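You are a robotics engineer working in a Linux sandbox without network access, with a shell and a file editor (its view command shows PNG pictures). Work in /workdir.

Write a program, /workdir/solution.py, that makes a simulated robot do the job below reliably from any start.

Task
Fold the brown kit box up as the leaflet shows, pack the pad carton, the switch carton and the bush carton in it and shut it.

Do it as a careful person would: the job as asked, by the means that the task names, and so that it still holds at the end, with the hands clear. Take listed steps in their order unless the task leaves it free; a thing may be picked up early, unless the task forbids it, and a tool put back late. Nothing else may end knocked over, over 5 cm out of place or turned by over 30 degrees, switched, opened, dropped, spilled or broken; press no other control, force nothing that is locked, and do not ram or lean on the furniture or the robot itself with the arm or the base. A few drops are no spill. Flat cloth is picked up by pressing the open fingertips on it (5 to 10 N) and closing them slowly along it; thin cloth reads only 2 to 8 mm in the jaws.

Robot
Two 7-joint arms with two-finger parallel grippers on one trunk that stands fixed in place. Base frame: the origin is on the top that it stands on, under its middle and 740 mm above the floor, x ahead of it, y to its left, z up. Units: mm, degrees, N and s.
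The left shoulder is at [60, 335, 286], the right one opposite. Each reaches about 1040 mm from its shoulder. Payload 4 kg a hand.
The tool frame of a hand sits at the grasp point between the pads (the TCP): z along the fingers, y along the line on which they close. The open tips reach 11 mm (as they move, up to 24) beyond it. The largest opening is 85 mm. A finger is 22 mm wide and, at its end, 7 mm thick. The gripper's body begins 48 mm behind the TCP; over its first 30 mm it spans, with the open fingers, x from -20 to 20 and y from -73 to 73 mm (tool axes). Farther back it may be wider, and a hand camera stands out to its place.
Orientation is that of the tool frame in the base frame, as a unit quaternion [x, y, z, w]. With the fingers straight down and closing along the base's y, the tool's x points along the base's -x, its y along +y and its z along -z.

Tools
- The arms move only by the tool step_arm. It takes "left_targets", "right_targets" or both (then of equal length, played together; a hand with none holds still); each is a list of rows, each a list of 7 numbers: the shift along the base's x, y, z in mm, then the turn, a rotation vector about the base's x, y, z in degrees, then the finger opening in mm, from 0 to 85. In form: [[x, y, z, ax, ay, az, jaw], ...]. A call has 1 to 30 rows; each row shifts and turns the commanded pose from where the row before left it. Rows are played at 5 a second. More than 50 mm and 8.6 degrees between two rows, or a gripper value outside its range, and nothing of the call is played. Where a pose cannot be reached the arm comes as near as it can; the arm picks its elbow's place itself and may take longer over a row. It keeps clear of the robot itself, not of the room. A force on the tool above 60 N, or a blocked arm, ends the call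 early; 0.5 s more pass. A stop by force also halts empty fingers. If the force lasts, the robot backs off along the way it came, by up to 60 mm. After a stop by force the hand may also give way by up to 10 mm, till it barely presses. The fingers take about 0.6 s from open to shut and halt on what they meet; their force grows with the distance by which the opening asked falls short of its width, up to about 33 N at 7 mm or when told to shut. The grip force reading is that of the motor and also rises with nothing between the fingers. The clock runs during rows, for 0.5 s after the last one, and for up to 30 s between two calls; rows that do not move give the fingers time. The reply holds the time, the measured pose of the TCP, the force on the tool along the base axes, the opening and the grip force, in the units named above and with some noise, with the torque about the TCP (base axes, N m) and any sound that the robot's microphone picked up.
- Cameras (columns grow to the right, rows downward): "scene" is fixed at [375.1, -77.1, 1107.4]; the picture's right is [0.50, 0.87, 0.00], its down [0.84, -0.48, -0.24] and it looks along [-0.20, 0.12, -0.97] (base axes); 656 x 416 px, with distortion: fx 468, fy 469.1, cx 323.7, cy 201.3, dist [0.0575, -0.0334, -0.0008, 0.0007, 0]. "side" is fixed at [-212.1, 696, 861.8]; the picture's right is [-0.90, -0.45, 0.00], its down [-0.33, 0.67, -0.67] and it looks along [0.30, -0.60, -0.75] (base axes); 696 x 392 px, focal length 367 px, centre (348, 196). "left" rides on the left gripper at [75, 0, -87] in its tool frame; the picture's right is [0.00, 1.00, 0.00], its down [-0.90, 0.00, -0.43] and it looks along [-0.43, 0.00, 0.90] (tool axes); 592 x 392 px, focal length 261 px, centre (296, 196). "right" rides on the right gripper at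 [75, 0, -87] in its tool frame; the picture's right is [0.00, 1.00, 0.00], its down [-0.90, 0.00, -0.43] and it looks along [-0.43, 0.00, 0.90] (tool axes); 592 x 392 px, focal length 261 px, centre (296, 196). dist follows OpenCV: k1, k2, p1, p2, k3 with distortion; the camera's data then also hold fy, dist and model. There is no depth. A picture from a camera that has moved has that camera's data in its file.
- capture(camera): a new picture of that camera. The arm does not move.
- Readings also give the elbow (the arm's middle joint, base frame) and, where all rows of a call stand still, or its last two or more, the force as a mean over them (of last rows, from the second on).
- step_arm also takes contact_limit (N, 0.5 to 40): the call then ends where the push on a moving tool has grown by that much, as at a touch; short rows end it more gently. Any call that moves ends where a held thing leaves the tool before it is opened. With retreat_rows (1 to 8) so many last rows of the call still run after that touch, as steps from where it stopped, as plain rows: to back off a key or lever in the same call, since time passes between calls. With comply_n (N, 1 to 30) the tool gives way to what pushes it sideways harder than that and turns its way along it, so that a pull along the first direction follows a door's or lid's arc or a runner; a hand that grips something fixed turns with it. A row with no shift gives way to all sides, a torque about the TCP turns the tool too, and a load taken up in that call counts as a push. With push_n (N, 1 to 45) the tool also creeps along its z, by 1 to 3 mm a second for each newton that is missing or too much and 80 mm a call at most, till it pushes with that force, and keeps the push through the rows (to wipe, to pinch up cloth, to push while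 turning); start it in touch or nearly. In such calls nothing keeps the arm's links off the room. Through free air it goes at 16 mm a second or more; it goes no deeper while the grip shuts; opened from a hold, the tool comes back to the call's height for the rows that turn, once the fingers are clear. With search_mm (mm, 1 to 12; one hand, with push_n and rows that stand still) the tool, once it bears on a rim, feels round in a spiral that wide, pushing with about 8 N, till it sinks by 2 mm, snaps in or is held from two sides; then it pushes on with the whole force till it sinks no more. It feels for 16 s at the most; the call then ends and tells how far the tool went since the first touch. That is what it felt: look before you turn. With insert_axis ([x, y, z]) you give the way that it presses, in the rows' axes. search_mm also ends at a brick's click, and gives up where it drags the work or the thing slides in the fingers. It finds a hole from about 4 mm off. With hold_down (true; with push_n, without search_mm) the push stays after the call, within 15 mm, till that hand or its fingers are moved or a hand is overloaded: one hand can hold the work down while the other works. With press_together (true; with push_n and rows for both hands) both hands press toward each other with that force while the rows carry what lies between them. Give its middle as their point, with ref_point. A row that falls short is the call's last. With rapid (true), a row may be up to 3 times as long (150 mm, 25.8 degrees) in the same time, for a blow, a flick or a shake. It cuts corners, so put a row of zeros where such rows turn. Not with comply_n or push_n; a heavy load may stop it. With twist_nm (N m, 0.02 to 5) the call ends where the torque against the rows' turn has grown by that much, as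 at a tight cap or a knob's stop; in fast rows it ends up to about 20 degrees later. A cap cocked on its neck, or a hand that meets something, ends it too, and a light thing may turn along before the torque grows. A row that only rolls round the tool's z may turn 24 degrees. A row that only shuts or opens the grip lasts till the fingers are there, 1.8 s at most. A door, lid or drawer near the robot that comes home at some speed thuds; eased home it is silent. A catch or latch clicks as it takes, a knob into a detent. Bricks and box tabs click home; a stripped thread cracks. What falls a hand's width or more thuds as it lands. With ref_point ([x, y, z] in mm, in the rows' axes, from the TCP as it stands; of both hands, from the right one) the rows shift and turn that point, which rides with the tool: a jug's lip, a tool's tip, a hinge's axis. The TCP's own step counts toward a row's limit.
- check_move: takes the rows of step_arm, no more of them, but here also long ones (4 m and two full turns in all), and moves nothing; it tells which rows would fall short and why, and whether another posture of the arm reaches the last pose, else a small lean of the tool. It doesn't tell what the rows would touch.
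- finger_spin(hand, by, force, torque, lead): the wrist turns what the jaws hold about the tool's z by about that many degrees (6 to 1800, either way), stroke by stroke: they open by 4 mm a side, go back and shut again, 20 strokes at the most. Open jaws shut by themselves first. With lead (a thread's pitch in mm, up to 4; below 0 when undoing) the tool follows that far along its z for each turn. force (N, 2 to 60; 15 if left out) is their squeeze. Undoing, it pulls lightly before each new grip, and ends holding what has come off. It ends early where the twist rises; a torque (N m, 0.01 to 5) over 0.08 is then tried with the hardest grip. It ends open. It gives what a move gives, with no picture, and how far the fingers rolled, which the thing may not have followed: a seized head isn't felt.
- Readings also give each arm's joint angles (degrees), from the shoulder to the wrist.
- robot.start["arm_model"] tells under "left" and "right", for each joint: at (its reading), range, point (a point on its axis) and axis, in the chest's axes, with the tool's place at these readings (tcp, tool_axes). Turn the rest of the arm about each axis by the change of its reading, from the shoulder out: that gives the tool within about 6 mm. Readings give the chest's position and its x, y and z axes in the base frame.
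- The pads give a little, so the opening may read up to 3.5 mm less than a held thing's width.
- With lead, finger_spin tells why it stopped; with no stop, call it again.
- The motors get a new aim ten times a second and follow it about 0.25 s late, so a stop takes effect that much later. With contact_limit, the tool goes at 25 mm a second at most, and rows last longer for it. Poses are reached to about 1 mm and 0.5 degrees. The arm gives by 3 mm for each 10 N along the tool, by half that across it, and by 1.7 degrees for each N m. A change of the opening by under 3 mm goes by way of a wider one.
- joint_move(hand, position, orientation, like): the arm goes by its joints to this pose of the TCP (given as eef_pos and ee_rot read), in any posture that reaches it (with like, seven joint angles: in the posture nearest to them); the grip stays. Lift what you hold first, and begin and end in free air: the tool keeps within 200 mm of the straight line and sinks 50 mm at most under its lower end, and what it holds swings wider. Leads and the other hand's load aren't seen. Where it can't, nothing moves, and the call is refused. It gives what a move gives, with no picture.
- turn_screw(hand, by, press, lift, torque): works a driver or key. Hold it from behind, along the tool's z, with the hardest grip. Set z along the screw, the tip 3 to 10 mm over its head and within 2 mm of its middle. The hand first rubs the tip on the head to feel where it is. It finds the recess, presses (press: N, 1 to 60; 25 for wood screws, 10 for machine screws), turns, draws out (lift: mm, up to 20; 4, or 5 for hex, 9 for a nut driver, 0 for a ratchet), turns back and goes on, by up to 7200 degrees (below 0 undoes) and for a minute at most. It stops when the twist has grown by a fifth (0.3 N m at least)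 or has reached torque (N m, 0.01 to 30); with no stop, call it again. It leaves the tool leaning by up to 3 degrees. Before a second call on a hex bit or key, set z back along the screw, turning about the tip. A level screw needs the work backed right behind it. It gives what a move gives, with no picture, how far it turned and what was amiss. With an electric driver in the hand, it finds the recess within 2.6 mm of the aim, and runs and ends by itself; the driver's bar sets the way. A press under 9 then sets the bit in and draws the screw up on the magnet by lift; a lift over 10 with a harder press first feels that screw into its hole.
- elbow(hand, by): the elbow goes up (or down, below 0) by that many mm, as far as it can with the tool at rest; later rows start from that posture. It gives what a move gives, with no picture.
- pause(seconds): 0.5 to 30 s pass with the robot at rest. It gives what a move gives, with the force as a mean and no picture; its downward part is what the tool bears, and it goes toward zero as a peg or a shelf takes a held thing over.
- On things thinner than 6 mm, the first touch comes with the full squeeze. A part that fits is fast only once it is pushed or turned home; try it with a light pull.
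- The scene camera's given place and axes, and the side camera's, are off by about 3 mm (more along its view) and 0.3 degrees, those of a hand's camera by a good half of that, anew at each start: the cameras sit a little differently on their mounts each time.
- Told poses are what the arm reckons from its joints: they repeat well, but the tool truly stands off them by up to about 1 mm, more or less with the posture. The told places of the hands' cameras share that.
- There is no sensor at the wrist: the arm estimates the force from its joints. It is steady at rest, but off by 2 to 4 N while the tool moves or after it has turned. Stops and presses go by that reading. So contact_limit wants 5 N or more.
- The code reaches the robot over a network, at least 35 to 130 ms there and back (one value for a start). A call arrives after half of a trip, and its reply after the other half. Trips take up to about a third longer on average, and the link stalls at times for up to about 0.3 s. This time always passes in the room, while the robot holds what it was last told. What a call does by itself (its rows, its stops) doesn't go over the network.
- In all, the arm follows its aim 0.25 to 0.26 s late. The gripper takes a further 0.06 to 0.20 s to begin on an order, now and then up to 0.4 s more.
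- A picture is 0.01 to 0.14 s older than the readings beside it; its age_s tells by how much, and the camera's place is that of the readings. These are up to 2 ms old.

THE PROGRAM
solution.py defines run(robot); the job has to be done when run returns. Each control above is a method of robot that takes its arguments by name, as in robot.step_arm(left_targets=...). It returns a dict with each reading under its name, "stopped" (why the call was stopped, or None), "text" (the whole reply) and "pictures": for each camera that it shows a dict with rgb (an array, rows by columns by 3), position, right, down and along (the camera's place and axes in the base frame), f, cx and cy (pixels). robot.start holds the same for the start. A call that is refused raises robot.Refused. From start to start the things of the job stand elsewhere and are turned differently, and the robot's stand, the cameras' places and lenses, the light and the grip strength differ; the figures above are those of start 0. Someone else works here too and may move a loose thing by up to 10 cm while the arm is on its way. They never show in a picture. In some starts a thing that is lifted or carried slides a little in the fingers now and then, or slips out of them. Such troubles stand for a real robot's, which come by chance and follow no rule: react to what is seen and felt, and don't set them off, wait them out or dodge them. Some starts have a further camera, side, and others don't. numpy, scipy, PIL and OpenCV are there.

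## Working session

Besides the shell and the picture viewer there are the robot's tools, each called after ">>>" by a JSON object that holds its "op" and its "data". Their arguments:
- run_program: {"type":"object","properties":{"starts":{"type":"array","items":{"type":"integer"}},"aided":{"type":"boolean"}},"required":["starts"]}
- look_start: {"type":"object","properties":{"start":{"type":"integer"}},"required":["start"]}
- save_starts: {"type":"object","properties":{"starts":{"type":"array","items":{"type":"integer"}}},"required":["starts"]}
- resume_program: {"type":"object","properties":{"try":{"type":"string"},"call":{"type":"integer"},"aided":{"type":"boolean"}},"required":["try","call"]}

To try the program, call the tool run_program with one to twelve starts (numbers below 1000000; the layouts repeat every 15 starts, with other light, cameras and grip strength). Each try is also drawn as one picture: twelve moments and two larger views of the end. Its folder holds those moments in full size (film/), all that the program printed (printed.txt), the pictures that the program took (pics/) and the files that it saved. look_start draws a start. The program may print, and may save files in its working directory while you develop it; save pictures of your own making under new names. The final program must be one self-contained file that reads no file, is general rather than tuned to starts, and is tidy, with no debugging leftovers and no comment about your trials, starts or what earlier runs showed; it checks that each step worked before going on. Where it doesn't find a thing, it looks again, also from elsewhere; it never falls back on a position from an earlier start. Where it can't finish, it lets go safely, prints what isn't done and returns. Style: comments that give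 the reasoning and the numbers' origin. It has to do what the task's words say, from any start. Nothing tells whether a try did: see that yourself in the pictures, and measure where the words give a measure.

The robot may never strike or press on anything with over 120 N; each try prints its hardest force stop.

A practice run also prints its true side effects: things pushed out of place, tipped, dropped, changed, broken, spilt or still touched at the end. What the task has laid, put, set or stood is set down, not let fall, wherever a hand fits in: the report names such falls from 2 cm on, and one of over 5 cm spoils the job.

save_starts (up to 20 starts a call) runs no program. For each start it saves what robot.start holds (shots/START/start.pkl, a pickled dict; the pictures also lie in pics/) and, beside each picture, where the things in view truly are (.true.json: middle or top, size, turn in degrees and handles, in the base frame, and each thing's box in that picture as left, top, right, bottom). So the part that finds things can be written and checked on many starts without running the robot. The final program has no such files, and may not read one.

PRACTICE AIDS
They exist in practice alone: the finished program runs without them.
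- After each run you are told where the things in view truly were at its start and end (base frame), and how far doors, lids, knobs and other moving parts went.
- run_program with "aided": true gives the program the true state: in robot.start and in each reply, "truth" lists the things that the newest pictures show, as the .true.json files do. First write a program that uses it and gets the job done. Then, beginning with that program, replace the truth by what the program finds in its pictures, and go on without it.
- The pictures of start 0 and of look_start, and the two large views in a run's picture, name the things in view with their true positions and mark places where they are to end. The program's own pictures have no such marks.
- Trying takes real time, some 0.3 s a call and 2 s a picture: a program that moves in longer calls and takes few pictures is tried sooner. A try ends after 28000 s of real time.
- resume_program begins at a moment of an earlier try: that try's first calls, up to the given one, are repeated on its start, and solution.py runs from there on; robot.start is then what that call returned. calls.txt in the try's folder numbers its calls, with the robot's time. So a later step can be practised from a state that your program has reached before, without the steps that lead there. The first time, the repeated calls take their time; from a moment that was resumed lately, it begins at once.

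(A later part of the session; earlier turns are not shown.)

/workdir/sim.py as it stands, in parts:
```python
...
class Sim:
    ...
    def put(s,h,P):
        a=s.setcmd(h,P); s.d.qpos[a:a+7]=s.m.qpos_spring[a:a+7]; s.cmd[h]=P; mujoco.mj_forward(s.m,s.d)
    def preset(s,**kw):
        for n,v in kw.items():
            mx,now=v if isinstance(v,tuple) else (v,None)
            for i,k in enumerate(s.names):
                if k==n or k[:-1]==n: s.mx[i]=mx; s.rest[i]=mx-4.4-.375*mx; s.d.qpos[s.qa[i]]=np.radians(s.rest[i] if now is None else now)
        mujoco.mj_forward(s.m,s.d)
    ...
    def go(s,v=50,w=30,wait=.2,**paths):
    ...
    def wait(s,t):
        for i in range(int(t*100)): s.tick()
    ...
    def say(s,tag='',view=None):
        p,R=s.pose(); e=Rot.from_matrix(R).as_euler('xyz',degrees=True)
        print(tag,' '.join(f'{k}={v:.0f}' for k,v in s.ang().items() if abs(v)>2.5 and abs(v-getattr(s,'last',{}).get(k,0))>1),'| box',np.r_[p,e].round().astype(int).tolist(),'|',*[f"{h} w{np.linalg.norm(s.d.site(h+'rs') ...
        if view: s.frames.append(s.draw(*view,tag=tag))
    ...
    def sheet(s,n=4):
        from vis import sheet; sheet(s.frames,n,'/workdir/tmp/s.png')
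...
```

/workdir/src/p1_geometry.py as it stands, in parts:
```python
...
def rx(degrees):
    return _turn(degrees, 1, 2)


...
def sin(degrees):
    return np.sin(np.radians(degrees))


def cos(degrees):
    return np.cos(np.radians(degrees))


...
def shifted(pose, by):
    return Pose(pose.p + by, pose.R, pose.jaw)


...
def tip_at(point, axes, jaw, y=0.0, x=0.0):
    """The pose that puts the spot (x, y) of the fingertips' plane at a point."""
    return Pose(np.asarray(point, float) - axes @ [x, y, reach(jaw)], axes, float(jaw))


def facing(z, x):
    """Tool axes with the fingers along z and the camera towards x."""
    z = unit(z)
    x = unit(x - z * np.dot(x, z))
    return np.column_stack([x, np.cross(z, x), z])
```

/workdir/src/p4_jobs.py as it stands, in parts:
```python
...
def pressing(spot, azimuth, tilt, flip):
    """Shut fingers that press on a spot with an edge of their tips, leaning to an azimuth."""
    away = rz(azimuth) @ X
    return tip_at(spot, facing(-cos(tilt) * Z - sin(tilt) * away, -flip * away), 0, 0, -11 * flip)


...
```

```bash
cd /workdir && cat src/p4_jobs.py prim.py e.py src/x_dev.py build
```

```text
# ---------------------------------------------------------------- the folds

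class Pusher:
    """Shut fingers that push a panel with their flank, the stiff way of the fingers. They lean
    along the crease as wanted, and 4 degrees inward so that the leading edge is the lowest."""

    def __init__(self, crease, along, lean, flip):
        self.crease, self.along = crease, along
        self.axes = facing(-cos(lean) * crease.ray(94) - sin(lean) * crease.axis, flip * crease.ray(4))
        self.corner = -7 * np.sign(round(self.axes[:, 1] @ crease.up, 3)), -11 * flip

    def at(self, out, up):
        return tip_at(self.crease.point(out, up, self.along), self.axes, 0, *self.corner)

    def on_edge(self, length, angle, gap=0.0):
        """The flank against the edge of a rising panel, with the tips 16 mm below it."""
        return self.at((length - 3) * cos(angle) + CARD / 2 * sin(angle) + gap,
                       max(0, length * sin(angle) - 16))

    def on_face(self, radius, angle):
        return self.at(radius * cos(angle) + CARD / 2 * sin(angle),
                       radius * sin(angle) - CARD / 2 * cos(angle))


class Sweeper:
    """Shut fingers that swing an ear round, 38 mm from its crease and 28 mm down from its top."""

    def __init__(self, crease, axes):
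        self.crease, self.axes = crease, axes
        self.hull = np.array([[x, y * way, z] for x in (-11, 11) for way in (-1, 1)
                              for y, z in ((7, 0), (13, -8), (13, -30))]) @ axes.T

    def at(self, angle, gap=0.0):
        c, ahead = self.crease, self.crease.ray(angle + 90)
        touch = c.point(0, 0, 24 * np.sign(c.axis[2])) + 38 * c.ray(angle)
        return tip_at(touch - ((self.hull @ ahead).max() + CARD / 2 + gap) * ahead, self.axes, 0)


class Roller:
    """Open fingers for the front wall: the inner one rolls the inner wall over the ears with its
    back and then presses it down, while the outer one comes down behind the front wall."""

    def __init__(self, lean, flip):
        self.axes = facing(-cos(lean) * Z - sin(lean) * X, flip * X)

    def at(self, y, z, jaw, behind=0.0):
        """The inner pad's tip, or a spot so far behind its face, at (y, z)."""
        return tip_at((0, y, z), self.axes, jaw, np.sign(self.axes[1, 1]) * (jaw / 2 + behind),
                      -11 * np.sign(round(self.axes[2, 0], 3)))

    def rise(self, angle):
        return self.at(-86.5 - 108 * cos(angle) - 1.5 * sin(angle), 111 * sin(angle) - 16, 50, 11)

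    def roll(self, angle):
        radius = 40 + angle / 30  # growing, so that friction holds the wall against the ears
        return self.at(-86.5 + radius * sin(angle) - 1.5 * cos(angle),
                       54.6 + radius * cos(angle) + 1.5 * sin(angle), 50, 7)

    def tuck(self):
        return [self.at(y, z, y + 88 + gap) for y, z, gap in
                ((-51, 45, 6), (-54, 35, 2), (-60, 27, 0), (-70, 23, 0), (-77, 23, 0))]


def pressing(spot, azimuth, tilt, flip):
    """Shut fingers that press on a spot with an edge of their tips, leaning to an azimuth."""
    away = rz(azimuth) @ X
    return tip_at(spot, facing(-cos(tilt) * Z - sin(tilt) * away, -flip * away), 0, 0, -11 * flip)


def _holds(xs, ys):
    return [[shifted(pose, 75 * Z), pose] for pose in (
        pressing((x, y, CARD), azimuth, tilt, flip) for x in xs for y in ys
        for azimuth in range(0, 360, 30) for tilt, flip in ((25, 1), (25, -1), (42, 1)))]


HOLDS = {"floor": _holds((-35, 0, 35), (-30, 35)), "lid": _holds((-30, 0, 30), (185, 215))}
HOLD_STACKS = {panel: stacked(paths) for panel, paths in HOLDS.items()}


class Job:
    """A piece of work for one hand while the other holds a panel down: the ways to do it, each
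    one's main poses (box frame), and the states that the card goes through."""

    def __init__(self, hold, ways, outline, states):
        self.hold, self.ways, self.paths = hold, ways, [outline(way) for way in ways]
        self.stack, self.card = stacked(self.paths), card_dots(*states)
        self.raised = self.card[self.card[:, 2] > 8]
        if hold:
            balls = hand_balls(*HOLD_STACKS[hold])[1]
            self.hold_merit = (to_balls(balls, self.raised, CARD / 2) - RADII[9:]).min(1) / 12


def pushers(crease, alongs):
    return [Pusher(crease, along, lean, flip)
            for lean in (0, 15, -15, 30, -30) for along in alongs for flip in (1, -1)]


def sweep(angles, name, top):
    return [{**angles, name: angle} for angle in np.linspace(0, top, 6)]


def fold_job(angles, name, length, top, alongs=(0, 30, -30)):
    return Job(PANELS[name].parent, pushers(Crease(name, angles), alongs), lambda way: [
        way.at(length + 10, 85), way.at(length + 10, 0), way.on_edge(length, 45),
        way.on_edge(length, 90), way.on_face(length - 16, top)], sweep(angles, name, top))


def ear_job(angles, name, top):
    ways = [Sweeper(Crease(name, angles), about(rz(azimuth) @ X, tilt) @ facing(-Z, rz(roll) @ X))
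            for tilt, azimuth in [(0, 0)] + [(22, a) for a in range(0, 360, 45)]
            for roll in (0, 90, 180, 270)]
    return Job("floor", ways, lambda way: [shifted(way.at(0, 10), 65 * Z), way.at(0, 10),
                                           way.at(60), way.at(110), way.at(top)],
               sweep(angles, name, top))


def roll_job(angles):
    ways = [Roller(lean, flip) for lean in (0, 15, -15, 28, -28) for flip in (1, -1)]
    states = [{**angles, "front wall": a, "wall top": b, "inner wall": 0}
              for a, b in ((50, 0), (90, 0), (90, 45), (90, 90))]
    return Job("floor", ways, lambda way: [shifted(way.rise(35), 70 * Z), way.rise(35), way.rise(90),
                                           way.roll(90), way.tuck()[2]], states)


Plan = namedtuple("Plan", "merit hand way q hold hold_q")


def plans(room, job, place, now=None, enough=1.0, cache=None):
    """Ways to share a job out between the arms with the box at a place, the best first.
    Of equally good ones, those that move the joints least from where they are now are liked."""
    def effort(hand, q):
        return 0 * q[..., 0] if now is None else np.abs(q - now[hand]).max(-1) / 1500

    found, cache = [], {} if cache is None else cache
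    for hand in HANDS:
        other = OTHER[hand]
        work = room.options(hand, place.pose(job.stack))
        if not len(work.path):
            continue
        if (other, job.hold) not in cache:
            holds = room.options(other, place.pose(HOLD_STACKS[job.hold]))
            cache[other, job.hold] = holds, arm_balls(other, holds.q[1], 0.0)
        holds, hold_balls = cache[other, job.hold]
        hold_merit = np.minimum(holds.merit, job.hold_merit[holds.path])
        cost = effort(hand, work.q[0]) + 0.15 * work.path / len(job.ways)
        best = 0.0
        for k in np.argsort(cost - work.merit)[:12]:
            usable = np.nonzero(hold_merit > max(best - 0.2, 0))[0]
            if not len(usable) or work.merit[k] < best - 0.2 or (now is None and best >= enough):
                break
            balls = arm_balls(hand, work.q[:, k], job.stack.jaw[:, work.path[k]])
            gap = (to_balls(hold_balls[usable], balls.reshape(-1, 3), np.tile(RADII, len(balls)))
                   - RADII).min(1)
            merit = np.minimum(np.minimum(hold_merit[usable], work.merit[k]), (gap - 8) / 34)
            liking = merit - cost[k] - effort(other, holds.q[1, usable])
            i = usable[liking.argmax()]
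            best = max(best, merit[liking.argmax()])
            found.append((liking.max(), Plan(merit[liking.argmax()], hand, work.path[k], work.q[0, k],
                                             holds.path[i], holds.q[0, i])))
        if now is None and best >= enough:
            break
    return [plan for _, plan in sorted(found, key=lambda f: -f[0]) if plan.merit > 0]


LEAF={1: {'centre': [483.0, 116.0, 133.0], 'yaw': -148.0}, 3: {'centre': [378.0, 64.0, 133.0], 'yaw': -134.0}, 4: {'centre': [483.0, 125.0, 133.0], 'yaw': -148.0}, 5: {'centre': [401.0, 95.0, 133.0], 'yaw': -131.0}, 6: {'centre': [380.0, 61.0, 133.0], 'yaw': -147.0}, 7: {'centre': [503.0, 133.0, 133.0], 'yaw': -126.0}, 11: {'centre': [502.0, 101.0, 133.0], 'yaw': -133.0}, 14: {'centre': [407.0, 44.0, 133.0], 'yaw': -152.0}}
def leaflet_block(t):
    pl=Place(*t['centre'][:2],t['yaw']); F=[]
    for n,p in((X,(210,0,0)),(-X,(-210,0,0)),(Y,(0,97,0)),(Z,(0,0,265)),(unit([0,-265,180]),(0,-97,0))):
        n=rz(pl.yaw)@n; F.append([*n,n@pl.to_base(p)])
    return np.array(F)
class W(Dev):
    def init(s,lay=None):
        if lay:
            s.th['leaflet']=LEAF[lay%15]
            for h in HANDS:
                if s.told[h].p[2]<100: s.play(h,[shifted(s.told[h],110*Z)],mm=25); s.resync(h)
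            s.look('scene','side'); s.setbox()
        s.room.blocks['leaflet']=leaflet_block(s.th['leaflet']); s.holder=None
        n=X if abs(s.box.yaw)<60 else unit([-1,1,0]); s.room.blocks['wall']=np.array([[*n,-440 if n[1]==0 else -465]])
        for h in HANDS: s.play(h,[s.told[h]._replace(jaw=0)],jaw=30)
    @property
    def angles(s):
        inv={v:k.replace('lid wing','wing').replace('lid flap','flap') for k,v in SHORT.items()}
        return {inv[k]:v['now'] for k,v in s.th.items() if k in inv}
    def things(s):
        p=card_dots(s.angles,above=15)
        return [(s.box.to_base(p),4.)] if len(p) else []
    def clear(s,h):
        if s.holder==h: s.resync(h); s.holder=None
        z=s.told[h].p[2]
        if z<110: s.play(h,[shifted(s.told[h],(115-z)*Z)],mm=20)
    def park(s,h,avoid=()):
        s.clear(h); q0=s.joints(h)
        Q=np.array([q0]+[[a,b,0,c,0,(np.sign(q0[5]) or 1)*e,q0[6]] for a in range(-150,151,15) for b in(-30,-10,10) for c in(50,80) for e in(40,90)])
        g=np.minimum(s.room.clearance(h,Q,0.,[s.balls(OTHER[h]),*avoid],60),40); k=np.argmax(g-.01*np.abs(Q-q0).max(1))
        if k: _,_,p,R=forward(h,Q[k]); s.travel(h,Pose(p,R,0.),Q[k],s.things())
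    def press(s,h,contact,F):
        s.play(h,[shifted(contact,3*Z)],mm=20,rest=1); bias=s.force(h); give=compliance(h,s.joints(h))@(-F*Z); give*=min(1,27/norm(give))
        s.play(h,[shifted(contact,give-Z)],mm=7,rest=1); s.holder=h; s.give=give; s.show(h,'hold')
    def engage(s,job):
        P=plans(s.room,job,s.box,{h:s.joints(h) for h in HANDS})
        if not P: raise Trouble('no plan')
        p=P[0]; w=p.hand; o=OTHER[w]; log('plan',round(p.merit,2),w,p.way,p.hold,p.q.round().tolist(),p.hold_q.round().tolist()); s.clear(w)
        above,contact=map(s.box.pose,HOLDS[job.hold][p.hold])
        if s.holder!=o or s.held!=(job.hold,p.hold) or np.abs(p.hold_q-s.joints(o)).max()>25:
            s.clear(o); tr,_=s.room.rehearse(o,p.hold_q,[above,contact])
            s.park(w,[(arm_balls(o,x,0.),RADII) for x in(tr[0],tr[-1])]); s.travel(o,above,p.hold_q,s.things()); s.press(o,contact,32); s.held=(job.hold,p.hold)
        s.travel(w,s.box.pose(job.paths[p.way][0]),p.q,s.things()); s.see(w); return w,job.ways[p.way]
    def see(s,*c): s.look(*c); s.setbox()
    def fold(s,name,L,top,N=14,wait=4.5,alongs=(0,30,-30)):
        w,P=s.engage(fold_job(s.angles,name,L,top,alongs)); c=P.crease; B=rz(s.box.yaw); o=OTHER[w]
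        for _ in range(3):
            if L*sin(s.angles.get(name,0))>6: break
            s.go(w,[P.at(L+7,4)],mm=25); bias=s.force(w); s.go(w,[P.at(L+7,-3.5),P.at(L-2,-3.5)],mm=5); C=compliance(w,s.joints(w))
            for _ in range(3):
                s.play(w,[s.told[w]._replace(p=s.measured(w).p+C@B@(-N*c.out-2*Z)-B@c.out)],rest=1); s.show(w,'pre')
                if (s.force(w)-bias)@B@c.out>.8*N: break
            p0=s.measured(w).p; e=50 if L<60 else 42 if L<150 else 36
            s.play(w,[s.told[w]._replace(p=p0+B@(L*(c.ray(t)-c.out)-c.out)+C@B@(-N*c.ray(t)+200/L*c.ray(t+90))) for t in np.linspace(0,e,7)[1:]],mm=30); s.show(w,'arc')
            s.play(w,[s.told[w]._replace(p=s.measured(w).p+B@c.out*(L*(1-cos(e))+12))],mm=15); s.see(w)
        a=s.angles.get(name,0)
        over=lambda a0:[P.on_edge(L,t) for t in np.arange(a0,90,10)]+[P.on_face(L-16,t) for t in np.linspace(90,top,int((top-90)/10)+2)]
        s.go(w,[P.on_edge(L,a,12)],mm=15); s.go(w,over(a),'top',mm=8+L/8)
        if wait: s.wait(wait); s.look(w); s.show(o)
        b=.625*top-12
        s.go(w,[P.on_face(L-16,t) for t in np.arange(top-15,90,-15)]+[P.on_edge(L,t,5) for t in np.linspace(90,min(b,90),4)],mm=20); s.play(w,[shifted(s.told[w],B@c.out*5+25*Z)],mm=20); s.clear(w); s.see(w)
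    def ear(s,name,top=150):
        w,P=s.engage(ear_job(s.angles,name,top))
        s.go(w,[P.at(0,10)],mm=20); s.go(w,[P.at(t) for t in np.linspace(0,top,10)],'top',mm=20); s.wait(4.5); s.go(w,[P.at(t) for t in(120,100,75)],mm=20); s.clear(w); s.see(w)
    def roll(s):
        w,P=s.engage(roll_job(s.angles))
        s.go(w,[P.rise(t) for t in(35,50,60,70,80,90)],'rise',w,mm=20)
        s.go(w,[P.roll(t) for t in(15,30,45,60)],'roll',w); s.go(w,[P.roll(75),P.roll(90)],'roll',w)
        for p in P.tuck(): s.go(w,[p],'tuck',w,mm=5,jaw=4)
        s.go(w,[P.at(-83,23,0)],'shut',w,rest=3); s.go(w,[P.at(-68,23,30),P.at(-68,90,30)],'up',w+' scene side',mm=15); s.play(w,[s.told[w]._replace(jaw=0)],jaw=30)
def run(robot):
    try: d=W(robot); exp(d)
    except Trouble as e: log('TROUBLE',e)
def exp(d):
    d.init(19)
    d.fold('front wall',111,90,wait=0,alongs=(45,)); d.roll()
LOG=open('log.txt','w')
def log(*a): print(*a,file=LOG); LOG.flush()
SHORT={'right side':'sideR','left side':'sideL','right front ear':'fearR','left front ear':'fearL','right back ear':'bearR','left back ear':'bearL','front wall':'front','wall top':'top','inner wall':'inner','back wall':'back','lid':'lid','lid flap':'flap','left lid wing':'wingL','right lid wing':'wingR'}
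class Dev(Arms):
    def __init__(s,robot):
        super().__init__(robot,Room()); s.th={}; s.last={}; s.truth(robot.start)
        if 'brown kit box' not in s.th: s.look('scene','left','right')
        s.setbox()
    def play(s,h,*a,**k):
        ok=super().play(h,*a,**k)
        import pickle; pickle.dump((h,tuple(s.told[h]),{k:v for k,v in s.reply.items() if k not in('pictures','truth')}),open('data.pkl','ab')); return ok
    def truth(s,r):
        t=r.get('truth') or []
        if isinstance(t,dict): t=t['things']
        for x in t: s.th[SHORT.get(x['name'][14:],x['name'])]=x
    def setbox(s):
        b=s.th['brown kit box']; s.box=Place(*b['centre'][:2],b['yaw'])
    def look(s,*cams):
        for c in cams: s.truth(s.robot.capture(camera=c))
        a={k:v['now'] for k,v in s.th.items() if 'now' in v}; b=s.th['brown kit box']
        log('    ->',' '.join(f'{k}={v:.0f}' for k,v in a.items() if abs(v-s.last.get(k,0))>1),'box',*[int(x) for x in b['centre']],b['yaw'],b['tilt']); s.last.update({k:v for k,v in a.items() if abs(v-s.last.get(k,0))>1})
    def show(s,h,tag=''):
        r=s.reply; B=rz(s.box.yaw)
        extra=[l for l in r['text'].split('\n') if not l.startswith(('left_','right_','chest','time_s','left joints','right joints','stops so'))]
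        log(tag,'t%.0f'%r['time_s'],h[0],'err',np.round(B.T@(s.measured(h).p-s.told[h].p),1).tolist(),'F',np.round(B.T@s.force(h)).astype(int).tolist(),'w',r[h+'_width'],'/%.0f'%s.told[h].jaw,*extra)
    def go(s,h,P,tag=None,look=None,**kw):
        ok=s.play(h,[s.box.pose(p) for p in P],**kw)
        if tag is not None or not ok: s.show(h,tag)
        if look: s.look(*look.split())
#!/bin/bash
cd /workdir; cat src/p*.py "$@" > solution.py
```

```bash
cd /workdir && cat sim.py t0.py f sh lg maps.py vis.py; ls runs start0/pics
```

```text
"""My own rough model of blank + two floating grippers, box frame, mm."""
import numpy as np, mujoco, cv2
from scipy.spatial.transform import Rotation as Rot, Slerp
from scipy.spatial import ConvexHull
def rectp(u,v0,v1,u1=None): u1=u if u1 is None else u1; return [(-u,v0),(u,v0),(u1,v1),(-u1,v1)]
PAN={'floor':(None,(0,0),None,[rectp(95,-78,85),rectp(35,-78,-83),rectp(95,-82.7,-85),[(71.5,-78),(95,-78),(95,-83),(71.5,-83)],[(-71.5,-78),(-95,-78),(-95,-83),(-71.5,-83)]],0),
 'front':('floor',(0,-86.5),(-1,0),[rectp(97.5,-86.5,-139.6)],193),
 'top':('front',(0,-139.6),(-1,0),[rectp(93.5,-139.6,-146.4)],187),
 'inner':('top',(0,-146.4),(-1,0),[rectp(93.5,-146.4,-197.3,91.5)],187),
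 'back':('floor',(0,86.7),(1,0),[rectp(97,86.7,139.8)],193),
 'lid':('back',(0,139.8),(1,0),[rectp(92.2,139.8,302.7)],184),
 'flap':('lid',(0,302.7),(1,0),[rectp(86,302.7,346.7,76)],172)}
for s,n in((1,'R'),(-1,'L')):
    f=lambda P:[(s*a,b) for a,b in P]
    PAN['side'+n]=('floor',(s*96.5,0),(0,-s),[f([(96.5,-84.5),(149.7,-84.5),(149.7,84.5),(96.5,84.5)])],169)
    for t,m in((-1,'f'),(1,'b')):
        PAN[m+'ear'+n]=('side'+n,(s*123,t*83.2),(t,0),[f([(100,t*83.2),(148.3,t*83.2),(148.3,t*125),(138,t*142.5),(100,t*142.5)])],48)
    PAN['wing'+n]=('lid',(s*92.2,220),(0,-s),[f([(92.2,146),(100,147),(110,154),(120,165),(136,194),(136,277),(92.2,295)])],149)
def V(*a): return ' '.join('%.6g'%(x/1000) for x in a)
def link(y0,z0,y1,z1,t,w):
    a=np.arctan2(-(y1-y0),z1-z0); return f'<geom class="g" type="box" pos="{V(0,(y0+y1)/2,(z0+z1)/2)}" euler="{a} 0 0" size="{V(w/2,t/2,np.hypot(y1-y0,z1-z0)/2+t/3)}"/>'
class Sim:
    def __init__(s,mu_t=.35,mu_c=.4,mu_p=.8,m=1.05,hands='ab',spring=.05,rigid=False):
        s.mc=m; assets=[]
        def body(n):
            par,piv,ax,polys,L=PAN[n]; o=np.array(piv)-(PAN[par][1] if par else (0,0))
            x=f'<body name="{n}" pos="{V(*o,0 if par else 1.5)}">'+(f'<joint name="{n}" axis="{ax[0]} {ax[1]} 0" damping="{L*2e-5}" armature="2e-5" stiffness="1"/>' if par else '<freejoint/>')
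            for i,P in enumerate(polys):
                assets.append(f'<mesh name="{n}{i}" vertex="{V(*[c for p in P for z in(-1.5,1.5) for c in(p[0]-piv[0],p[1]-piv[1],z)])}"/>')
                x+=f'<geom type="mesh" mesh="{n}{i}" density="180" friction="{mu_c}" rgba=".8 .6 .35 1"/>'
            return x+''.join(body(c) for c in PAN if PAN[c][0]==n)+'</body>'
        B=body('floor'); H=eq=ten=act=''
        for k,h in enumerate(hands):
            H+=f'<body name="{h}" gravcomp="1" childclass="h{k}">'+''.join(f'<joint name="{h}{i}" type="slide" axis="{a}" stiffness="{kk}" damping="{kk*.08}" armature="1"/>' for i,(a,kk) in enumerate((('1 0 0',2500),('0 1 0',2500),('0 0 1',2400))))
            H+=f'<joint name="{h}3" type="ball" pos="0 0 0" stiffness="25" damping="2" armature=".02"/><body pos="{V(0,0,-138.4)}" gravcomp="1">'
            H+=f'<geom type="cylinder" size=".038 .12" pos="0 0 -.072"/><geom type="box" size=".02 .038 .012" pos="0 0 .058"/><geom type="box" size=".015 .017 .012" pos="0 0 .078"/><geom type="box" size=".013 .016 .019" pos="-.042 0 .045"/><geom type="box" size=".015 .015 .016" pos=".08 0 .04"/><geom type="box" size=".023 .045 .015" pos=".057 0 -.012"/>'
            for f,e in(('r',0),('l',np.pi)):
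                n=h+f; lim='solimplimit="0.95 0.99 0.001" solreflimit="0.005 1" axis="1 0 0"'
                H+=(f'<body euler="0 0 {e}"><body pos="0 0.0306011 0.054904"><joint name="{n}d" range="0 .8" armature=".005" damping=".1" {lim}/>{link(0,0,31.5,-4.1,11,14)}<body name="{n}c" pos="0 .0315 -.0041"><joint name="{n}c" range="{-.0001 if rigid else -1.57} 0" armature=".001" {lim}/>{link(5,0,6.1,47.6,12,27)}</body></body>'
                f'<body pos="0 .0132 .0609"><joint range="-.297 .85" armature=".001" stiffness="{spring}" springref="2.62" damping=".00125" axis="1 0 0"/>{link(0,0,37,44,11,39)}<body name="{n}f" pos="0 .055 .0375"><joint range="-.873 .873" armature=".001" pos="0 -.018 .0065" {lim}/>{link(0,0,-18,6.5,11,27)}{link(-15,8,-15,42,6,16)}'
                f'<geom name="{n}pad" type="box" size=".011 .0035 .01875" pos="0 -.022 .03227" friction="{mu_p}" priority="2" rgba=".5 .5 .55 1"/><site name="{n}s" pos="0 -.0255 .03227"/></body></body></body>').replace('class="g" ','')
                eq+=f'<connect anchor="0 0 0" body1="{n}f" body2="{n}c" solimp=".95 .99 .001" solref=".004 1"/>'
            H+='</body></body>'
            eq+=f'<joint joint1="{h}rd" joint2="{h}ld" solimp=".95 .99 .001" solref=".004 1"/>'
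            ten+=f'<fixed name="{h}"><joint joint="{h}rd" coef=".5"/><joint joint="{h}ld" coef=".5"/></fixed>'
            act+=f'<position name="{h}" tendon="{h}" kp="57" kv="4" forcerange="-3.7 3.7"/>'
        xml=f'''<mujoco><compiler angle="radian"/><option timestep="0.001" integrator="implicitfast" cone="elliptic" impratio="10"><flag multiccd="enable"/></option>
<default><geom solref=".003 1" solimp=".98 .999 .0005" contype="1" conaffinity="7"/><default class="h0"><geom contype="2" conaffinity="5" mass=".015" friction=".5" rgba=".25 .25 .3 1"/></default><default class="h1"><geom contype="4" conaffinity="3" mass=".015" friction=".5" rgba=".25 .35 .25 1"/></default></default>
<asset>{''.join(assets)}</asset><worldbody><geom name="table" type="plane" size="1 1 .1" friction="{mu_t}" priority="1"/>{B}{H}</worldbody><equality>{eq}</equality><tendon>{ten}</tendon><actuator>{act}</actuator></mujoco>'''
        s.m=mujoco.MjModel.from_xml_string(xml); s.d=mujoco.MjData(s.m); s.hands=hands
        s.names=[n for n in PAN if n!='floor']; s.jid=np.array([s.m.joint(n).id for n in s.names]); s.qa=s.m.jnt_qposadr[s.jid]
        s.L=np.array([PAN[n][4] for n in s.names])/1000; s.mx=np.zeros(len(s.L)); s.rest=s.mx.copy(); s.cmd={}; s.latched=False; s.frames=[]; s.fmax=0
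        for k,h in enumerate(hands): s.put(h,(np.array([400.*(2*k-1),0,400]),np.diag([-1.,1,-1]),85))
    def setcmd(s,h,P):
        p,R,j=P; a=s.m.joint(h+'0').qposadr[0]; s.m.qpos_spring[a:a+3]=np.array(p)/1000; s.m.qpos_spring[a+3:a+7]=Rot.from_matrix(R).as_quat()[[3,0,1,2]]
        s.d.actuator(h).ctrl=np.arcsin(37/57.5)-np.arcsin((37-(85.4-j)/2)/57.5)+(.07 if j<.5 else 0); return a
    def put(s,h,P):
        a=s.setcmd(h,P); s.d.qpos[a:a+7]=s.m.qpos_spring[a:a+7]; s.cmd[h]=P; mujoco.mj_forward(s.m,s.d)
    def preset(s,**kw):
        for n,v in kw.items():
            mx,now=v if isinstance(v,tuple) else (v,None)
            for i,k in enumerate(s.names):
                if k==n or k[:-1]==n: s.mx[i]=mx; s.rest[i]=mx-4.4-.375*mx; s.d.qpos[s.qa[i]]=np.radians(s.rest[i] if now is None else now)
        mujoco.mj_forward(s.m,s.d)
    def tick(s):
        th=np.degrees(s.d.qpos[s.qa]); s.mx=np.maximum(s.mx,np.abs(th)); sp=5+.435*s.mx
        e=np.clip(th-s.rest,-sp,sp); e-=np.sign(e)*np.maximum(np.abs(e)-.86*sp,0)*.01/1.; s.rest=th-e
        k=s.mc*s.L/np.radians(sp); r=s.rest.copy(); a=dict(zip(s.names,th))
        if not s.latched and a['front']>80:
            b=s.d.body('inner'); f=s.d.body('floor'); p=f.xmat.reshape(3,3).T@(b.xpos+b.xmat.reshape(3,3)@[0,-.052,0]-f.xpos)*1000
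            s.latched=p[1]<-77.5 and p[2]<5
        if s.latched:
            for n in('front','top','inner'): i=s.names.index(n); r[i]=90; k[i]=3
        s.m.jnt_stiffness[s.jid]=k; s.m.qpos_spring[s.qa]=np.radians(r); mujoco.mj_step(s.m,s.d,10)
        s.fmax=max(s.fmax,*[np.linalg.norm(s.force(h)) for h in s.hands])
    def force(s,h): a=s.m.joint(h+'0').dofadr[0]; return s.d.qfrc_constraint[a:a+3].copy()
    def go(s,v=50,w=30,wait=.2,**paths):
        for k in range(len(next(iter(paths.values())))):
            seg={h:(s.cmd[h],P[k],Rot.from_matrix(P[k][1]@s.cmd[h][1].T).as_rotvec()) for h,P in paths.items()}
            T=max(max(np.linalg.norm(b[0]-a[0])/v,np.degrees(np.linalg.norm(r))/w,abs(b[2]-a[2])/80) for a,b,r in seg.values()); n=int(T*100)+1
            for i in range(1,n+1):
                t=i/n
                for h,(a,b,r) in seg.items(): s.setcmd(h,(a[0]+(b[0]-a[0])*t,Rot.from_rotvec(r*t).as_matrix()@a[1],a[2]+(b[2]-a[2])*t))
                s.tick()
            for h,P in paths.items(): s.cmd[h]=P[k]
        s.wait(wait)
    def wait(s,t):
        for i in range(int(t*100)): s.tick()
    def ang(s): return dict(zip(s.names,np.degrees(s.d.qpos[s.qa])))
    def pose(s): b=s.d.body('floor'); return b.xpos*1000,b.xmat.reshape(3,3).copy()
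    def recentre(s): s.d.qpos[:2]=0; s.d.qpos[3:7]=[1,0,0,0]; mujoco.mj_forward(s.m,s.d)
    def contacts(s):
        out={}; f=np.zeros(6)
        for i,c in enumerate(s.d.contact):
            mujoco.mj_contactForce(s.m,s.d,i,f); k='-'.join(s.m.geom(g).name or s.m.body(s.m.geom_bodyid[g]).name or 'link' for g in c.geom); out[k]=out.get(k,0)+f[0]
        return ' '.join(f'{k}:{v:.0f}' for k,v in out.items() if v>.8)
    def say(s,tag='',view=None):
        p,R=s.pose(); e=Rot.from_matrix(R).as_euler('xyz',degrees=True)
        print(tag,' '.join(f'{k}={v:.0f}' for k,v in s.ang().items() if abs(v)>2.5 and abs(v-getattr(s,'last',{}).get(k,0))>1),'| box',np.r_[p,e].round().astype(int).tolist(),'|',*[f"{h} w{np.linalg.norm(s.d.site(h+'rs').xpos-s.d.site(h+'ls').xpos)*1000:.0f} curl{-np.degrees(min(s.d.joint(h+'rc').qpos[0],s.d.joint(h+'lc').qpos[0])):.0f}" for h in s.hands if s.cmd[h][0][2]<300],f'Fmax{s.fmax:.0f}',s.contacts(),'LATCH'*int(s.latched)); s.fmax=0; s.last=s.ang()
        if view: s.frames.append(s.draw(*view,tag=tag))
    def draw(s,az,el,c=(0,0,30),k=1.3,tag='',size=(400,300)):
        az,el=np.radians([az,el]); t=np.array([np.cos(az)*np.cos(el),np.sin(az)*np.cos(el),np.sin(el)]); r=np.array([-np.sin(az),np.cos(az),0]); M=np.array([r,-np.cross(t,r),t])
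        W,Hh=size; im=np.full((Hh,W,3),235,np.uint8); zb=np.full((Hh,W),-1e9); idb=np.zeros((Hh,W),int); X,Y=np.meshgrid(np.arange(W),np.arange(Hh))
        for g in range(1,s.m.ngeom):
            sz=s.m.geom_size[g]; ty=s.m.geom_type[g]
            if ty==7: i=s.m.geom_dataid[g]; v=s.m.mesh_vert[s.m.mesh_vertadr[i]:][:s.m.mesh_vertnum[i]]
            elif ty==6: v=np.array([[a,b,cc] for a in(-1,1) for b in(-1,1) for cc in(-1,1)])*sz
            else: v=np.array([[sz[0]*np.cos(a),sz[0]*np.sin(a),z*sz[1]] for a in np.arange(8)*np.pi/4 for z in(-1,1)])
            v=((v@s.d.geom_xmat[g].reshape(3,3).T+s.d.geom_xpos[g])*1000-c)@M.T*k+[W/2,Hh/2,0]; hl=ConvexHull(v)
            for f,e in zip(hl.simplices,hl.equations):
                if e[2]<.02: continue
                mk=np.zeros((Hh,W),np.uint8); cv2.fillConvexPoly(mk,np.round(v[f,:2]*16).astype(np.int32),1,8,4); ii=np.nonzero(mk)
                z=np.clip(-(e[0]*X[ii]+e[1]*Y[ii]+e[3])/e[2],v[f,2].min(),v[f,2].max()); ok=z>zb[ii]; ii=(ii[0][ok],ii[1][ok]); zb[ii]=z[ok]; idb[ii]=s.m.geom_bodyid[g] if ty==7 else 100+g
                im[ii]=s.m.geom_rgba[g][2::-1]*255*(.75+.4*(e[:3]@[.4,-.6,.6]))
        im[1:][idb[1:]!=idb[:-1]]=0; im[:,1:][idb[:,1:]!=idb[:,:-1]]=0; cv2.putText(im,tag,(3,14),0,.45,(200,0,0)); return im
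    def sheet(s,n=4):
        from vis import sheet; sheet(s.frames,n,'/workdir/tmp/s.png')
def unit(v): v=np.array(v,float); return v/np.linalg.norm(v)
def frame(z,x): z=unit(z); x=np.array(x,float); x=unit(x-z*(x@z)); return np.c_[x,np.cross(z,x),z]
def reach(jaw): return 11+np.sqrt(57.5**2-(37-(85-jaw)/2)**2)-44
def tip(p,R,jaw,y=0,x=0): return (np.array(p,float)-R@[x,y,reach(jaw)],R,jaw)
from sim import Sim
import glob,sys
for f in sorted(glob.glob('src/p[1-4]*.py')): exec(open(f).read())
def roll_path(lean=0,flip=1,tilt=0):
    R=rx(tilt)@facing(-cos(lean)*Z-sin(lean)*X,flip*X); s=np.sign(R[1,1])
    def at(v,z,jaw,back=0): return tip_at((0,v,z),R,jaw,s*(jaw/2+back),-11*np.sign(round(R[2,0],3)))
    P=[at(-86.5-108*cos(t)-1.5*sin(t),111*sin(t)-16,50,11) for t in(50,60,70,80,90)]
    P+=[at(-86.5+r*sin(t)-1.5*cos(t),54.6+r*cos(t)+1.5*sin(t),50,7) for t,r in((15,40),(30,40),(45,40),(60,41),(75,42),(90,43))]
    P+=[at(v,z,v+88+g) for v,z,g in((-51,45,8),(-54,35,3),(-60,27,1),(-70,23,0))]+[at(-83,23,0)]
    return P
s=Sim(mu_t=.5,mu_p=.75,rigid=True)
s.preset(side=147,fear=float(sys.argv[1]),front=(90,50))
hp=pressing((0,35,3),90,42,1); s.put('b',shifted(hp,20*Z)); s.wait(.5); s.go(b=[shifted(hp,-12*Z)])
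P=roll_path(); s.put('a',shifted(P[0],[0,-20,30])); s.wait(.5); V=(0,8,(0,-80,60),2)
for i,p in enumerate(P):
    s.go(a=[p],v=40,wait=0.05)
    if i>3: s.say(str(i),V if i>4 else None)
s.go(a=[P[-1]._replace(jaw=30),shifted(P[-1]._replace(jaw=30),50*Z)]); s.say('end',V)
s.sheet(4)
#!/bin/bash
cut -c1-330 | sed 's/table-[a-zA-Z]*:[0-9]* //g; s/b.pad-floor:[0-9]* //g; s/| box \[0, [01], 1, 0, 0, 0\] |//; s/b w2 curl-0//'
#!/usr/bin/env python3
import sys,glob
from vis import *
# usage: sh pattern slice cols scale [run-from-end]
d=sorted(glob.glob('/workdir/runs/*'))[-int(sys.argv[5]) if len(sys.argv)>5 else -1]
fs=[f for f in sorted(glob.glob(d+'/pics/*'+sys.argv[1]+'*.png')) if '000_' not in f]
fs=[fs[i] for i in eval('np.r_[np.arange(len(fs))['+sys.argv[2]+']]')];k=float(sys.argv[4]);ims=[]
for f in fs:
    im=cv2.resize(cv2.imread(f),None,fx=k,fy=k,interpolation=cv2.INTER_CUBIC if k>1 else cv2.INTER_AREA);cv2.putText(im,f.split('/')[-1][:-4],(3,14),0,.5,(255,0,255),1);ims.append(im)
sheet(ims,int(sys.argv[3]),'/workdir/tmp/a.jpg')
#!/bin/bash
cat $(ls -d /workdir/runs/* | tail -${1:-1} | head -1)/log.txt | sed -E "s/'[a-z ]+': -?0\.[0-4],? ?//g"
from vis import *
import glob,sys
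ims=[]
for i in map(int,sys.argv[1:]):
    c=load(glob.glob(f'shots/{i}/pics/*scene.png')[0])
    im=rect(c,(1100,1000,0),(0,-4,0),(-4,0,0),440,380)
    for x in range(-400,1100,200):
        for y in range(-600,1000,200): cv2.circle(im,((1000-y)//4,(1100-x)//4),2 if x or y else 4,(0,0,255),-1)
    for y in(330,-330): cv2.circle(im,((1000-y)//4,(1100-60)//4),12,(255,0,0),1)
    cv2.putText(im,str(i),(5,20),0,.7,(0,0,255),2); ims.append(im)
sheet(ims,4,'tmp/a.jpg')
import numpy as np,cv2,json
def proj(c,P):
    d=np.asarray(P,float)-np.array(c['position']);z=d@np.array(c['along'])
    x=d@np.array(c['right'])/z;y=d@np.array(c['down'])/z
    if c.get('dist') is not None:
        k1,k2,p1,p2,k3=c['dist'];r2=np.minimum(x*x+y*y,1.5);k=1+k1*r2+k2*r2**2+k3*r2**3
        x,y=x*k+2*p1*x*y+p2*(r2+2*x*x),y*k+p1*(r2+2*y*y)+2*p2*x*y
    o=np.stack([c['f']*x+c['cx'],c.get('fy',c['f'])*y+c['cy']],-1)
    o[z<=0]=-1e4
    return o
def load(f):
    c=json.load(open(f.replace('.png','.json')));c['rgb']=cv2.imread(f)[...,::-1].copy();return c
def rect(c,org,ex,ey,w,h):
    j,i=np.meshgrid(np.arange(w),np.arange(h))
    P=np.array(org,float)+j[...,None]*np.array(ex)+i[...,None]*np.array(ey)
    uv=proj(c,P).astype(np.float32)
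    return cv2.remap(c['rgb'],uv[...,0],uv[...,1],cv2.INTER_CUBIC)[...,::-1].copy()
def sheet(ims,n,out):
    ims=list(ims);h=max(i.shape[0] for i in ims);w=max(i.shape[1] for i in ims)
    ims=[cv2.copyMakeBorder(i,0,h-i.shape[0],0,w-i.shape[1],0) for i in ims]
    while len(ims)%n: ims.append(ims[0]*0)
    cv2.imwrite(out,np.vstack([np.hstack(ims[i:i+n]) for i in range(0,len(ims),n)]))
runs:
002_start7
003_start0
004_start9
005_start2
006_start2
007_start2
008_start2
009_start2
011_start7
012_start7
013_start7
014_start11
015_start11
016_start11
016_start7
017_start7
018_start19
019_start19

start0/pics:
000_left.json
000_left.png
000_right.json
000_right.png
000_scene.json
000_scene.png
000_side.json
000_side.png
```

View /workdir/start0/pics/000_scene.png

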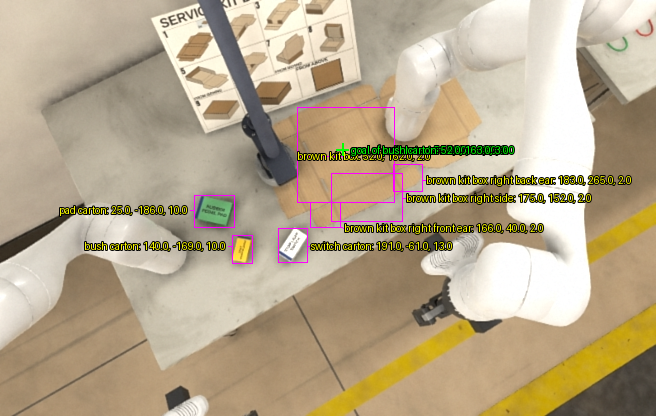

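```bash
cd /workdir && cat > t0.py <<'E'
from sim import Sim
import glob,sys
for f in sorted(glob.glob('src/p[1-4]*.py')): exec(open(f).read())
def roll_path():
    def at(v,z,tilt,corner): return tip_at((0,v,z),rx(-tilt)@facing(-Z,Y),0,0,11*corner)
    P=[at(-86.5-108*cos(t)-1.5*sin(t),111*sin(t)-16,4,1) for t in(50,60,70,80,90)]
    P+=[at(-86.5+r*sin(t)-1.5*cos(t),54.6+r*cos(t)+1.5*sin(t),4,1) for t,r in((20,42),(40,44),(60,47),(75,50),(90,56))]
    P+=[at(-81+r*sin(t)-1.5*cos(t),56+r*cos(t)+1.5*sin(t),k,-1) for t,r,k in((105,35,6),(120,37,8),(135,39,10),(150,41,10),(165,43,10),(180,45,10),(190,49,10))]
    return P
s=Sim(mu_t=.5,mu_p=.75)
s.preset(side=float(sys.argv[2]),fear=float(sys.argv[1]),front=(90,50))
hp=pressing((0,35,3),90,42,1); s.put('b',shifted(hp,20*Z)); s.wait(.5); s.go(b=[shifted(hp,-12*Z)])
P=roll_path(); s.put('a',shifted(P[0],[0,-20,30])); s.wait(.5); V=(0,8,(0,-80,60),2)
for i,p in enumerate(P):
    s.go(a=[p],v=40,wait=0.05)
    if i>5: s.say(str(i),V)
s.go(a=[shifted(P[-1],15*Y),shifted(P[-1],15*Y+60*Z)]); s.say('end',V)
s.sheet(4)
E
(python3 t0.py 142 147 | ./f) ; echo; python3 t0.py 142 133 | ./f
```

```text
6 front=90 top=29 inner=7 sideR=88 fearR=91 sideL=87 fearL=91  a w2 curl-0  Fmax33 front-fearR:3 front-fearL:3 arpad-inner:1 alpad-inner:4 
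7 top=50 fearR=92 fearL=92  a w2 curl-0  Fmax32 front-fearR:3 front-fearL:3 arpad-inner:2 alpad-inner:2 
8 top=63  a w2 curl-0  Fmax32 alpad-inner:4 link-link:3 
9 top=74 sideR=90 fearR=91 sideL=90 fearL=91  a w2 curl-0  Fmax35 arpad-inner:1 alpad-inner:2 link-link:14 
10 top=79  a w2 curl-0  Fmax37 front-fearL:2 top-fearR:1 arpad-inner:1 alpad-inner:2 link-link:26 
11 top=87  a w2 curl0  Fmax62 top-fearR:3 top-fearL:3 arpad-inner:3 alpad-inner:3 link-link:43 
12 top=89 inner=16  a w2 curl-0  Fmax76 top-fearR:7 top-fearL:7 arpad-inner:3 alpad-inner:4 link-link:43 
13 front=88 inner=36  a w2 curl-0  Fmax79 inner-fearR:5 inner-fearL:5 arpad-inner:4 alpad-inner:3 link-link:47 
14 front=89 inner=78  a w2 curl-0  Fmax77 top-fearR:6 top-fearL:6 inner-fearR:5 inner-fearL:5 arpad-inner:6 
15 inner=88  a w2 curl-0  Fmax46 top-fearR:9 top-fearL:9 inner-fearR:6 inner-fearL:6 link-inner:6 arpad-inner:3 alpad-inner:2 link-link:6 
16  | box [0, -1, 1, 0, 0, 0] | a w2 curl-0  Fmax47 top-fearR:9 top-fearL:9 inner-fearR:14 inner-fearL:14 link-inner:13 arpad-inner:4 alpad-inner:3 link-link:8 
end front=77 top=60 inner=58 | box [0, -31, 1, 0, 0, 0] | a w2 curl-0  Fmax53 inner-fearR:2 inner-fearL:2 arpad-inner:1 link-link:50 

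6 front=93 top=24 inner=7 sideR=78 fearR=102 sideL=78 fearL=102  a w2 curl0  Fmax33 front-sideR:5 front-fearR:2 front-sideL:4 front-fearL:2 alpad-inner:5 
7 top=45 fearR=105 fearL=105  a w2 curl-0  Fmax32 front-sideR:10 front-sideL:9 top-fearR:2 top-fearL:1 arpad-inner:2 alpad-inner:3 
8 top=57 inner=11 sideR=80 fearR=111 sideL=80 fearL=111  a w2 curl-0  Fmax33 front-sideR:14 front-sideL:14 inner-fearR:4 inner-fearL:4 alpad-inner:7 link-link:3 
9 front=92 inner=25 sideR=83 fearR=109 sideL=83 fearL=109  a w2 curl-0  Fmax35 front-sideR:7 front-sideL:7 inner-fearR:7 inner-fearL:7 arpad-inner:3 alpad-inner:4 link-link:14 
10 top=61 inner=27 sideR=85 fearR=104 sideL=85 fearL=104  a w2 curl-0  Fmax44 front-sideR:4 front-sideL:4 inner-fearR:2 inner-fearL:2 arpad-inner:3 alpad-inner:3 link-link:25 
11 top=69 sideR=88 fearR=101 sideL=88 fearL=100  a w2 curl0  Fmax64 front-fearL:2 inner-fearR:2 arpad-inner:3 alpad-inner:3 link-link:37 
12 front=88 top=81 sideR=89 fearR=91 sideL=89 fearL=91  a w2 curl0  Fmax76 arpad-inner:3 alpad-inner:3 link-link:42 
13 top=85 inner=40 fearR=90 fearL=90  a w2 curl0  Fmax78 inner-fearR:4 inner-fearL:4 arpad-inner:4 alpad-inner:4 link-link:45 
14 front=89 top=86 inner=81  a w2 curl-0  Fmax56 top-fearR:6 top-fearL:6 inner-fearR:4 inner-fearL:4 arpad-inner:3 alpad-inner:2 
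15 inner=90  a w2 curl-0  Fmax44 top-fearR:5 top-fearL:5 inner-fearR:6 inner-fearL:6 link-inner:6 arpad-inner:3 alpad-inner:2 link-link:6 
16 inner=89 | box [0, -1, 1, 0, 0, 0] | a w2 curl-0  Fmax35 top-fearR:9 top-fearL:9 inner-fearR:14 inner-fearL:14 link-inner:19 arpad-inner:6 link-link:9 
end front=80 top=57 inner=59 sideR=88 sideL=88 | box [0, -30, 1, 0, 0, 0] | a w2 curl-0  Fmax53 front-fearR:1 inner-fearR:2 inner-fearL:1 link-link:50 
```

```bash
cd /workdir && ./lg | cut -c1-220; awk 'NR>76' runs/019_start19/calls.txt | cut -c1-70 | tr '\n' ';' | cut -c1-3500
```

```text
    -> sideL=78 fearL=82 bearL=-9 sideR=77 bearR=-8 fearR=84 box 264 376 2 111.0 0
plan 1.0 left 0 52 [-47.0, 42.0, -56.0, 109.0, 47.0, 51.0, -53.0] [97.0, 53.0, 45.0, 82.0, 119.0, -44.0, 50.0]
hold t164 r err [6.3, -4.1, 26.3] F [-2, 4, 30] w 0.0 /0
    ->  box 264 376 1 111.0 0
pre t173 l err [-0.0, -9.7, 3.1] F [-2, -18, -2] w 0.0 /0
arc t175 l err [0.0, -1.7, 0.8] F [-3, -5, 0] w 0.0 /0
    -> top=12 inner=1 box 263 376 1 111.0 0
pre t180 l err [0.4, -9.5, 4.5] F [-2, -17, 1] w 0.0 /0
arc t182 l err [1.2, 0.3, 0.5] F [-2, -3, -3] w 0.0 /0
    -> front=6 top=13 inner=2 box 263 376 1 111.0 0
top t189 l err [0.7, -0.2, 0.6] F [-2, -3, -1] w 0.0 /0
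    -> front=34 top=15 inner=4 box 263 376 1 111.0 0
plan 1.0 left 6 52 [-70.0, 44.0, -53.0, 104.0, 8.0, 48.0, -91.0] [97.0, 53.0, 45.0, 82.0, 119.0, -44.0, 50.0]
    ->  box 264 376 1 111.0 0
rise t207 l err [-0.6, 0.4, 0.4] F [0, -3, -2] w 49.5 /50
    -> fearL=86 front=77 top=22 inner=7 fearR=86 box 264 376 1 111.0 0
roll t209 l err [-0.4, 0.3, 1.8] F [-2, -1, 5] w 50.5 /50
    -> fearL=98 front=92 top=33 inner=16 fearR=98 box 264 376 1 111.0 0
roll t211 l err [-0.8, 1.6, 2.1] F [-1, 0, 7] w 52.8 /50
    -> fearL=100 top=38 sideR=79 inner=25 fearR=100 box 264 376 1 111.0 0
tuck t213 l err [-1.1, 1.6, 2.3] F [-3, 0, 8] w 47.2 /43
    -> sideL=80 top=43 sideR=80 inner=27 box 264 376 1 111.0 0
tuck t214 l err [-1.4, 0.3, 4.8] F [-4, -1, 16] w 41.2 /36
    -> top=45 inner=32 box 264 376 1 111.0 0
tuck t215 l err [-1.1, -2.4, 7.5] F [-2, -2, 25] w 34.0 /28
    -> sideL=81 top=41 sideR=81 inner=49 box 264 376 1 111.0 0
tuck t216 l err [-1.7, 0.8, 9.8] F [-4, 2, 29] w 34.5 /18
    -> fearL=98 front=90 top=42 inner=50 fearR=98 box 264 376 1 111.0 0
tuck t218 l err [-1.6, 1.6, 9.3] F [-3, 2, 26] w 34.5 /11
    -> fearL=94 front=87 top=47 inner=49 fearR=94 box 264 376 1 111.0 0
shut t224 l err [-1.5, 0.1, 9.1] F [-4, 0, 26] w 34.5 /0
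    -> sideL=83 fearL=91 front=84 top=54 sideR=83 inner=45 fearR=91 box 264 376 1 111.0 0
up t239 l err [-0.0, 0.7, -0.2] F [0, -1, 0] w 29.5 /30
    -> fearL=86 front=68 top=40 inner=29 fearR=86 box 255 374 2 111.0 0
77 150.0 s step_arm;78 151.1 s pause;79 152.8 s step_arm;80 152.9 s capture;81 153.0 s capture;82 153.9 s step_arm;83 154.7 s step_arm;84 157.5 s joint_move;85 160.2 s joint_move;86 161.1 s joint_move;87 162.7 s step_arm;88 164.5 s step_arm;89 167.2 s joint_move;90 169.4 s joint_move;91 169.5 s capture;92 171.0 s step_arm;93 172.4 s step_arm;94 173.4 s step_arm;95 175.2 s step_arm;96 176.4 s step_arm;97 176.6 s capture;98 177.8 s step_arm;99 179.2 s step_arm;100 180.2 s step_arm;101 182.0 s step_arm;102 183.2 s step_arm;103 183.4 s capture;104 185.7 s step_arm;105 188.6 s step_arm;106 190.6 s step_arm;107 191.6 s step_arm;108 191.7 s capture;109 194.7 s joint_move;110 197.7 s joint_move;111 200.4 s joint_move;112 202.5 s joint_move;113 204.1 s step_arm;114 204.2 s capture;115 206.8 s step_arm;116 207.0 s capture;117 209.2 s step_arm;118 209.3 s capture;119 210.8 s step_arm;120 210.9 s capture;121 212.6 s step_arm;122 212.7 s capture;123 213.7 s step_arm;124 213.8 s capture;125 215.2 s step_arm;126 215.3 s capture;127 216.5 s step_arm;128 216.6 s capture;129 217.7 s step_arm;130 217.8 s capture;131 224.0 s step_arm;132 224.1 s capture;133 236.3 s step_arm;134 237.4 s step_arm;135 238.8 s step_arm;136 238.9 s capture;137 239.1 s capture;138 239.2 s capture;139 240.8 s step_arm;
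```

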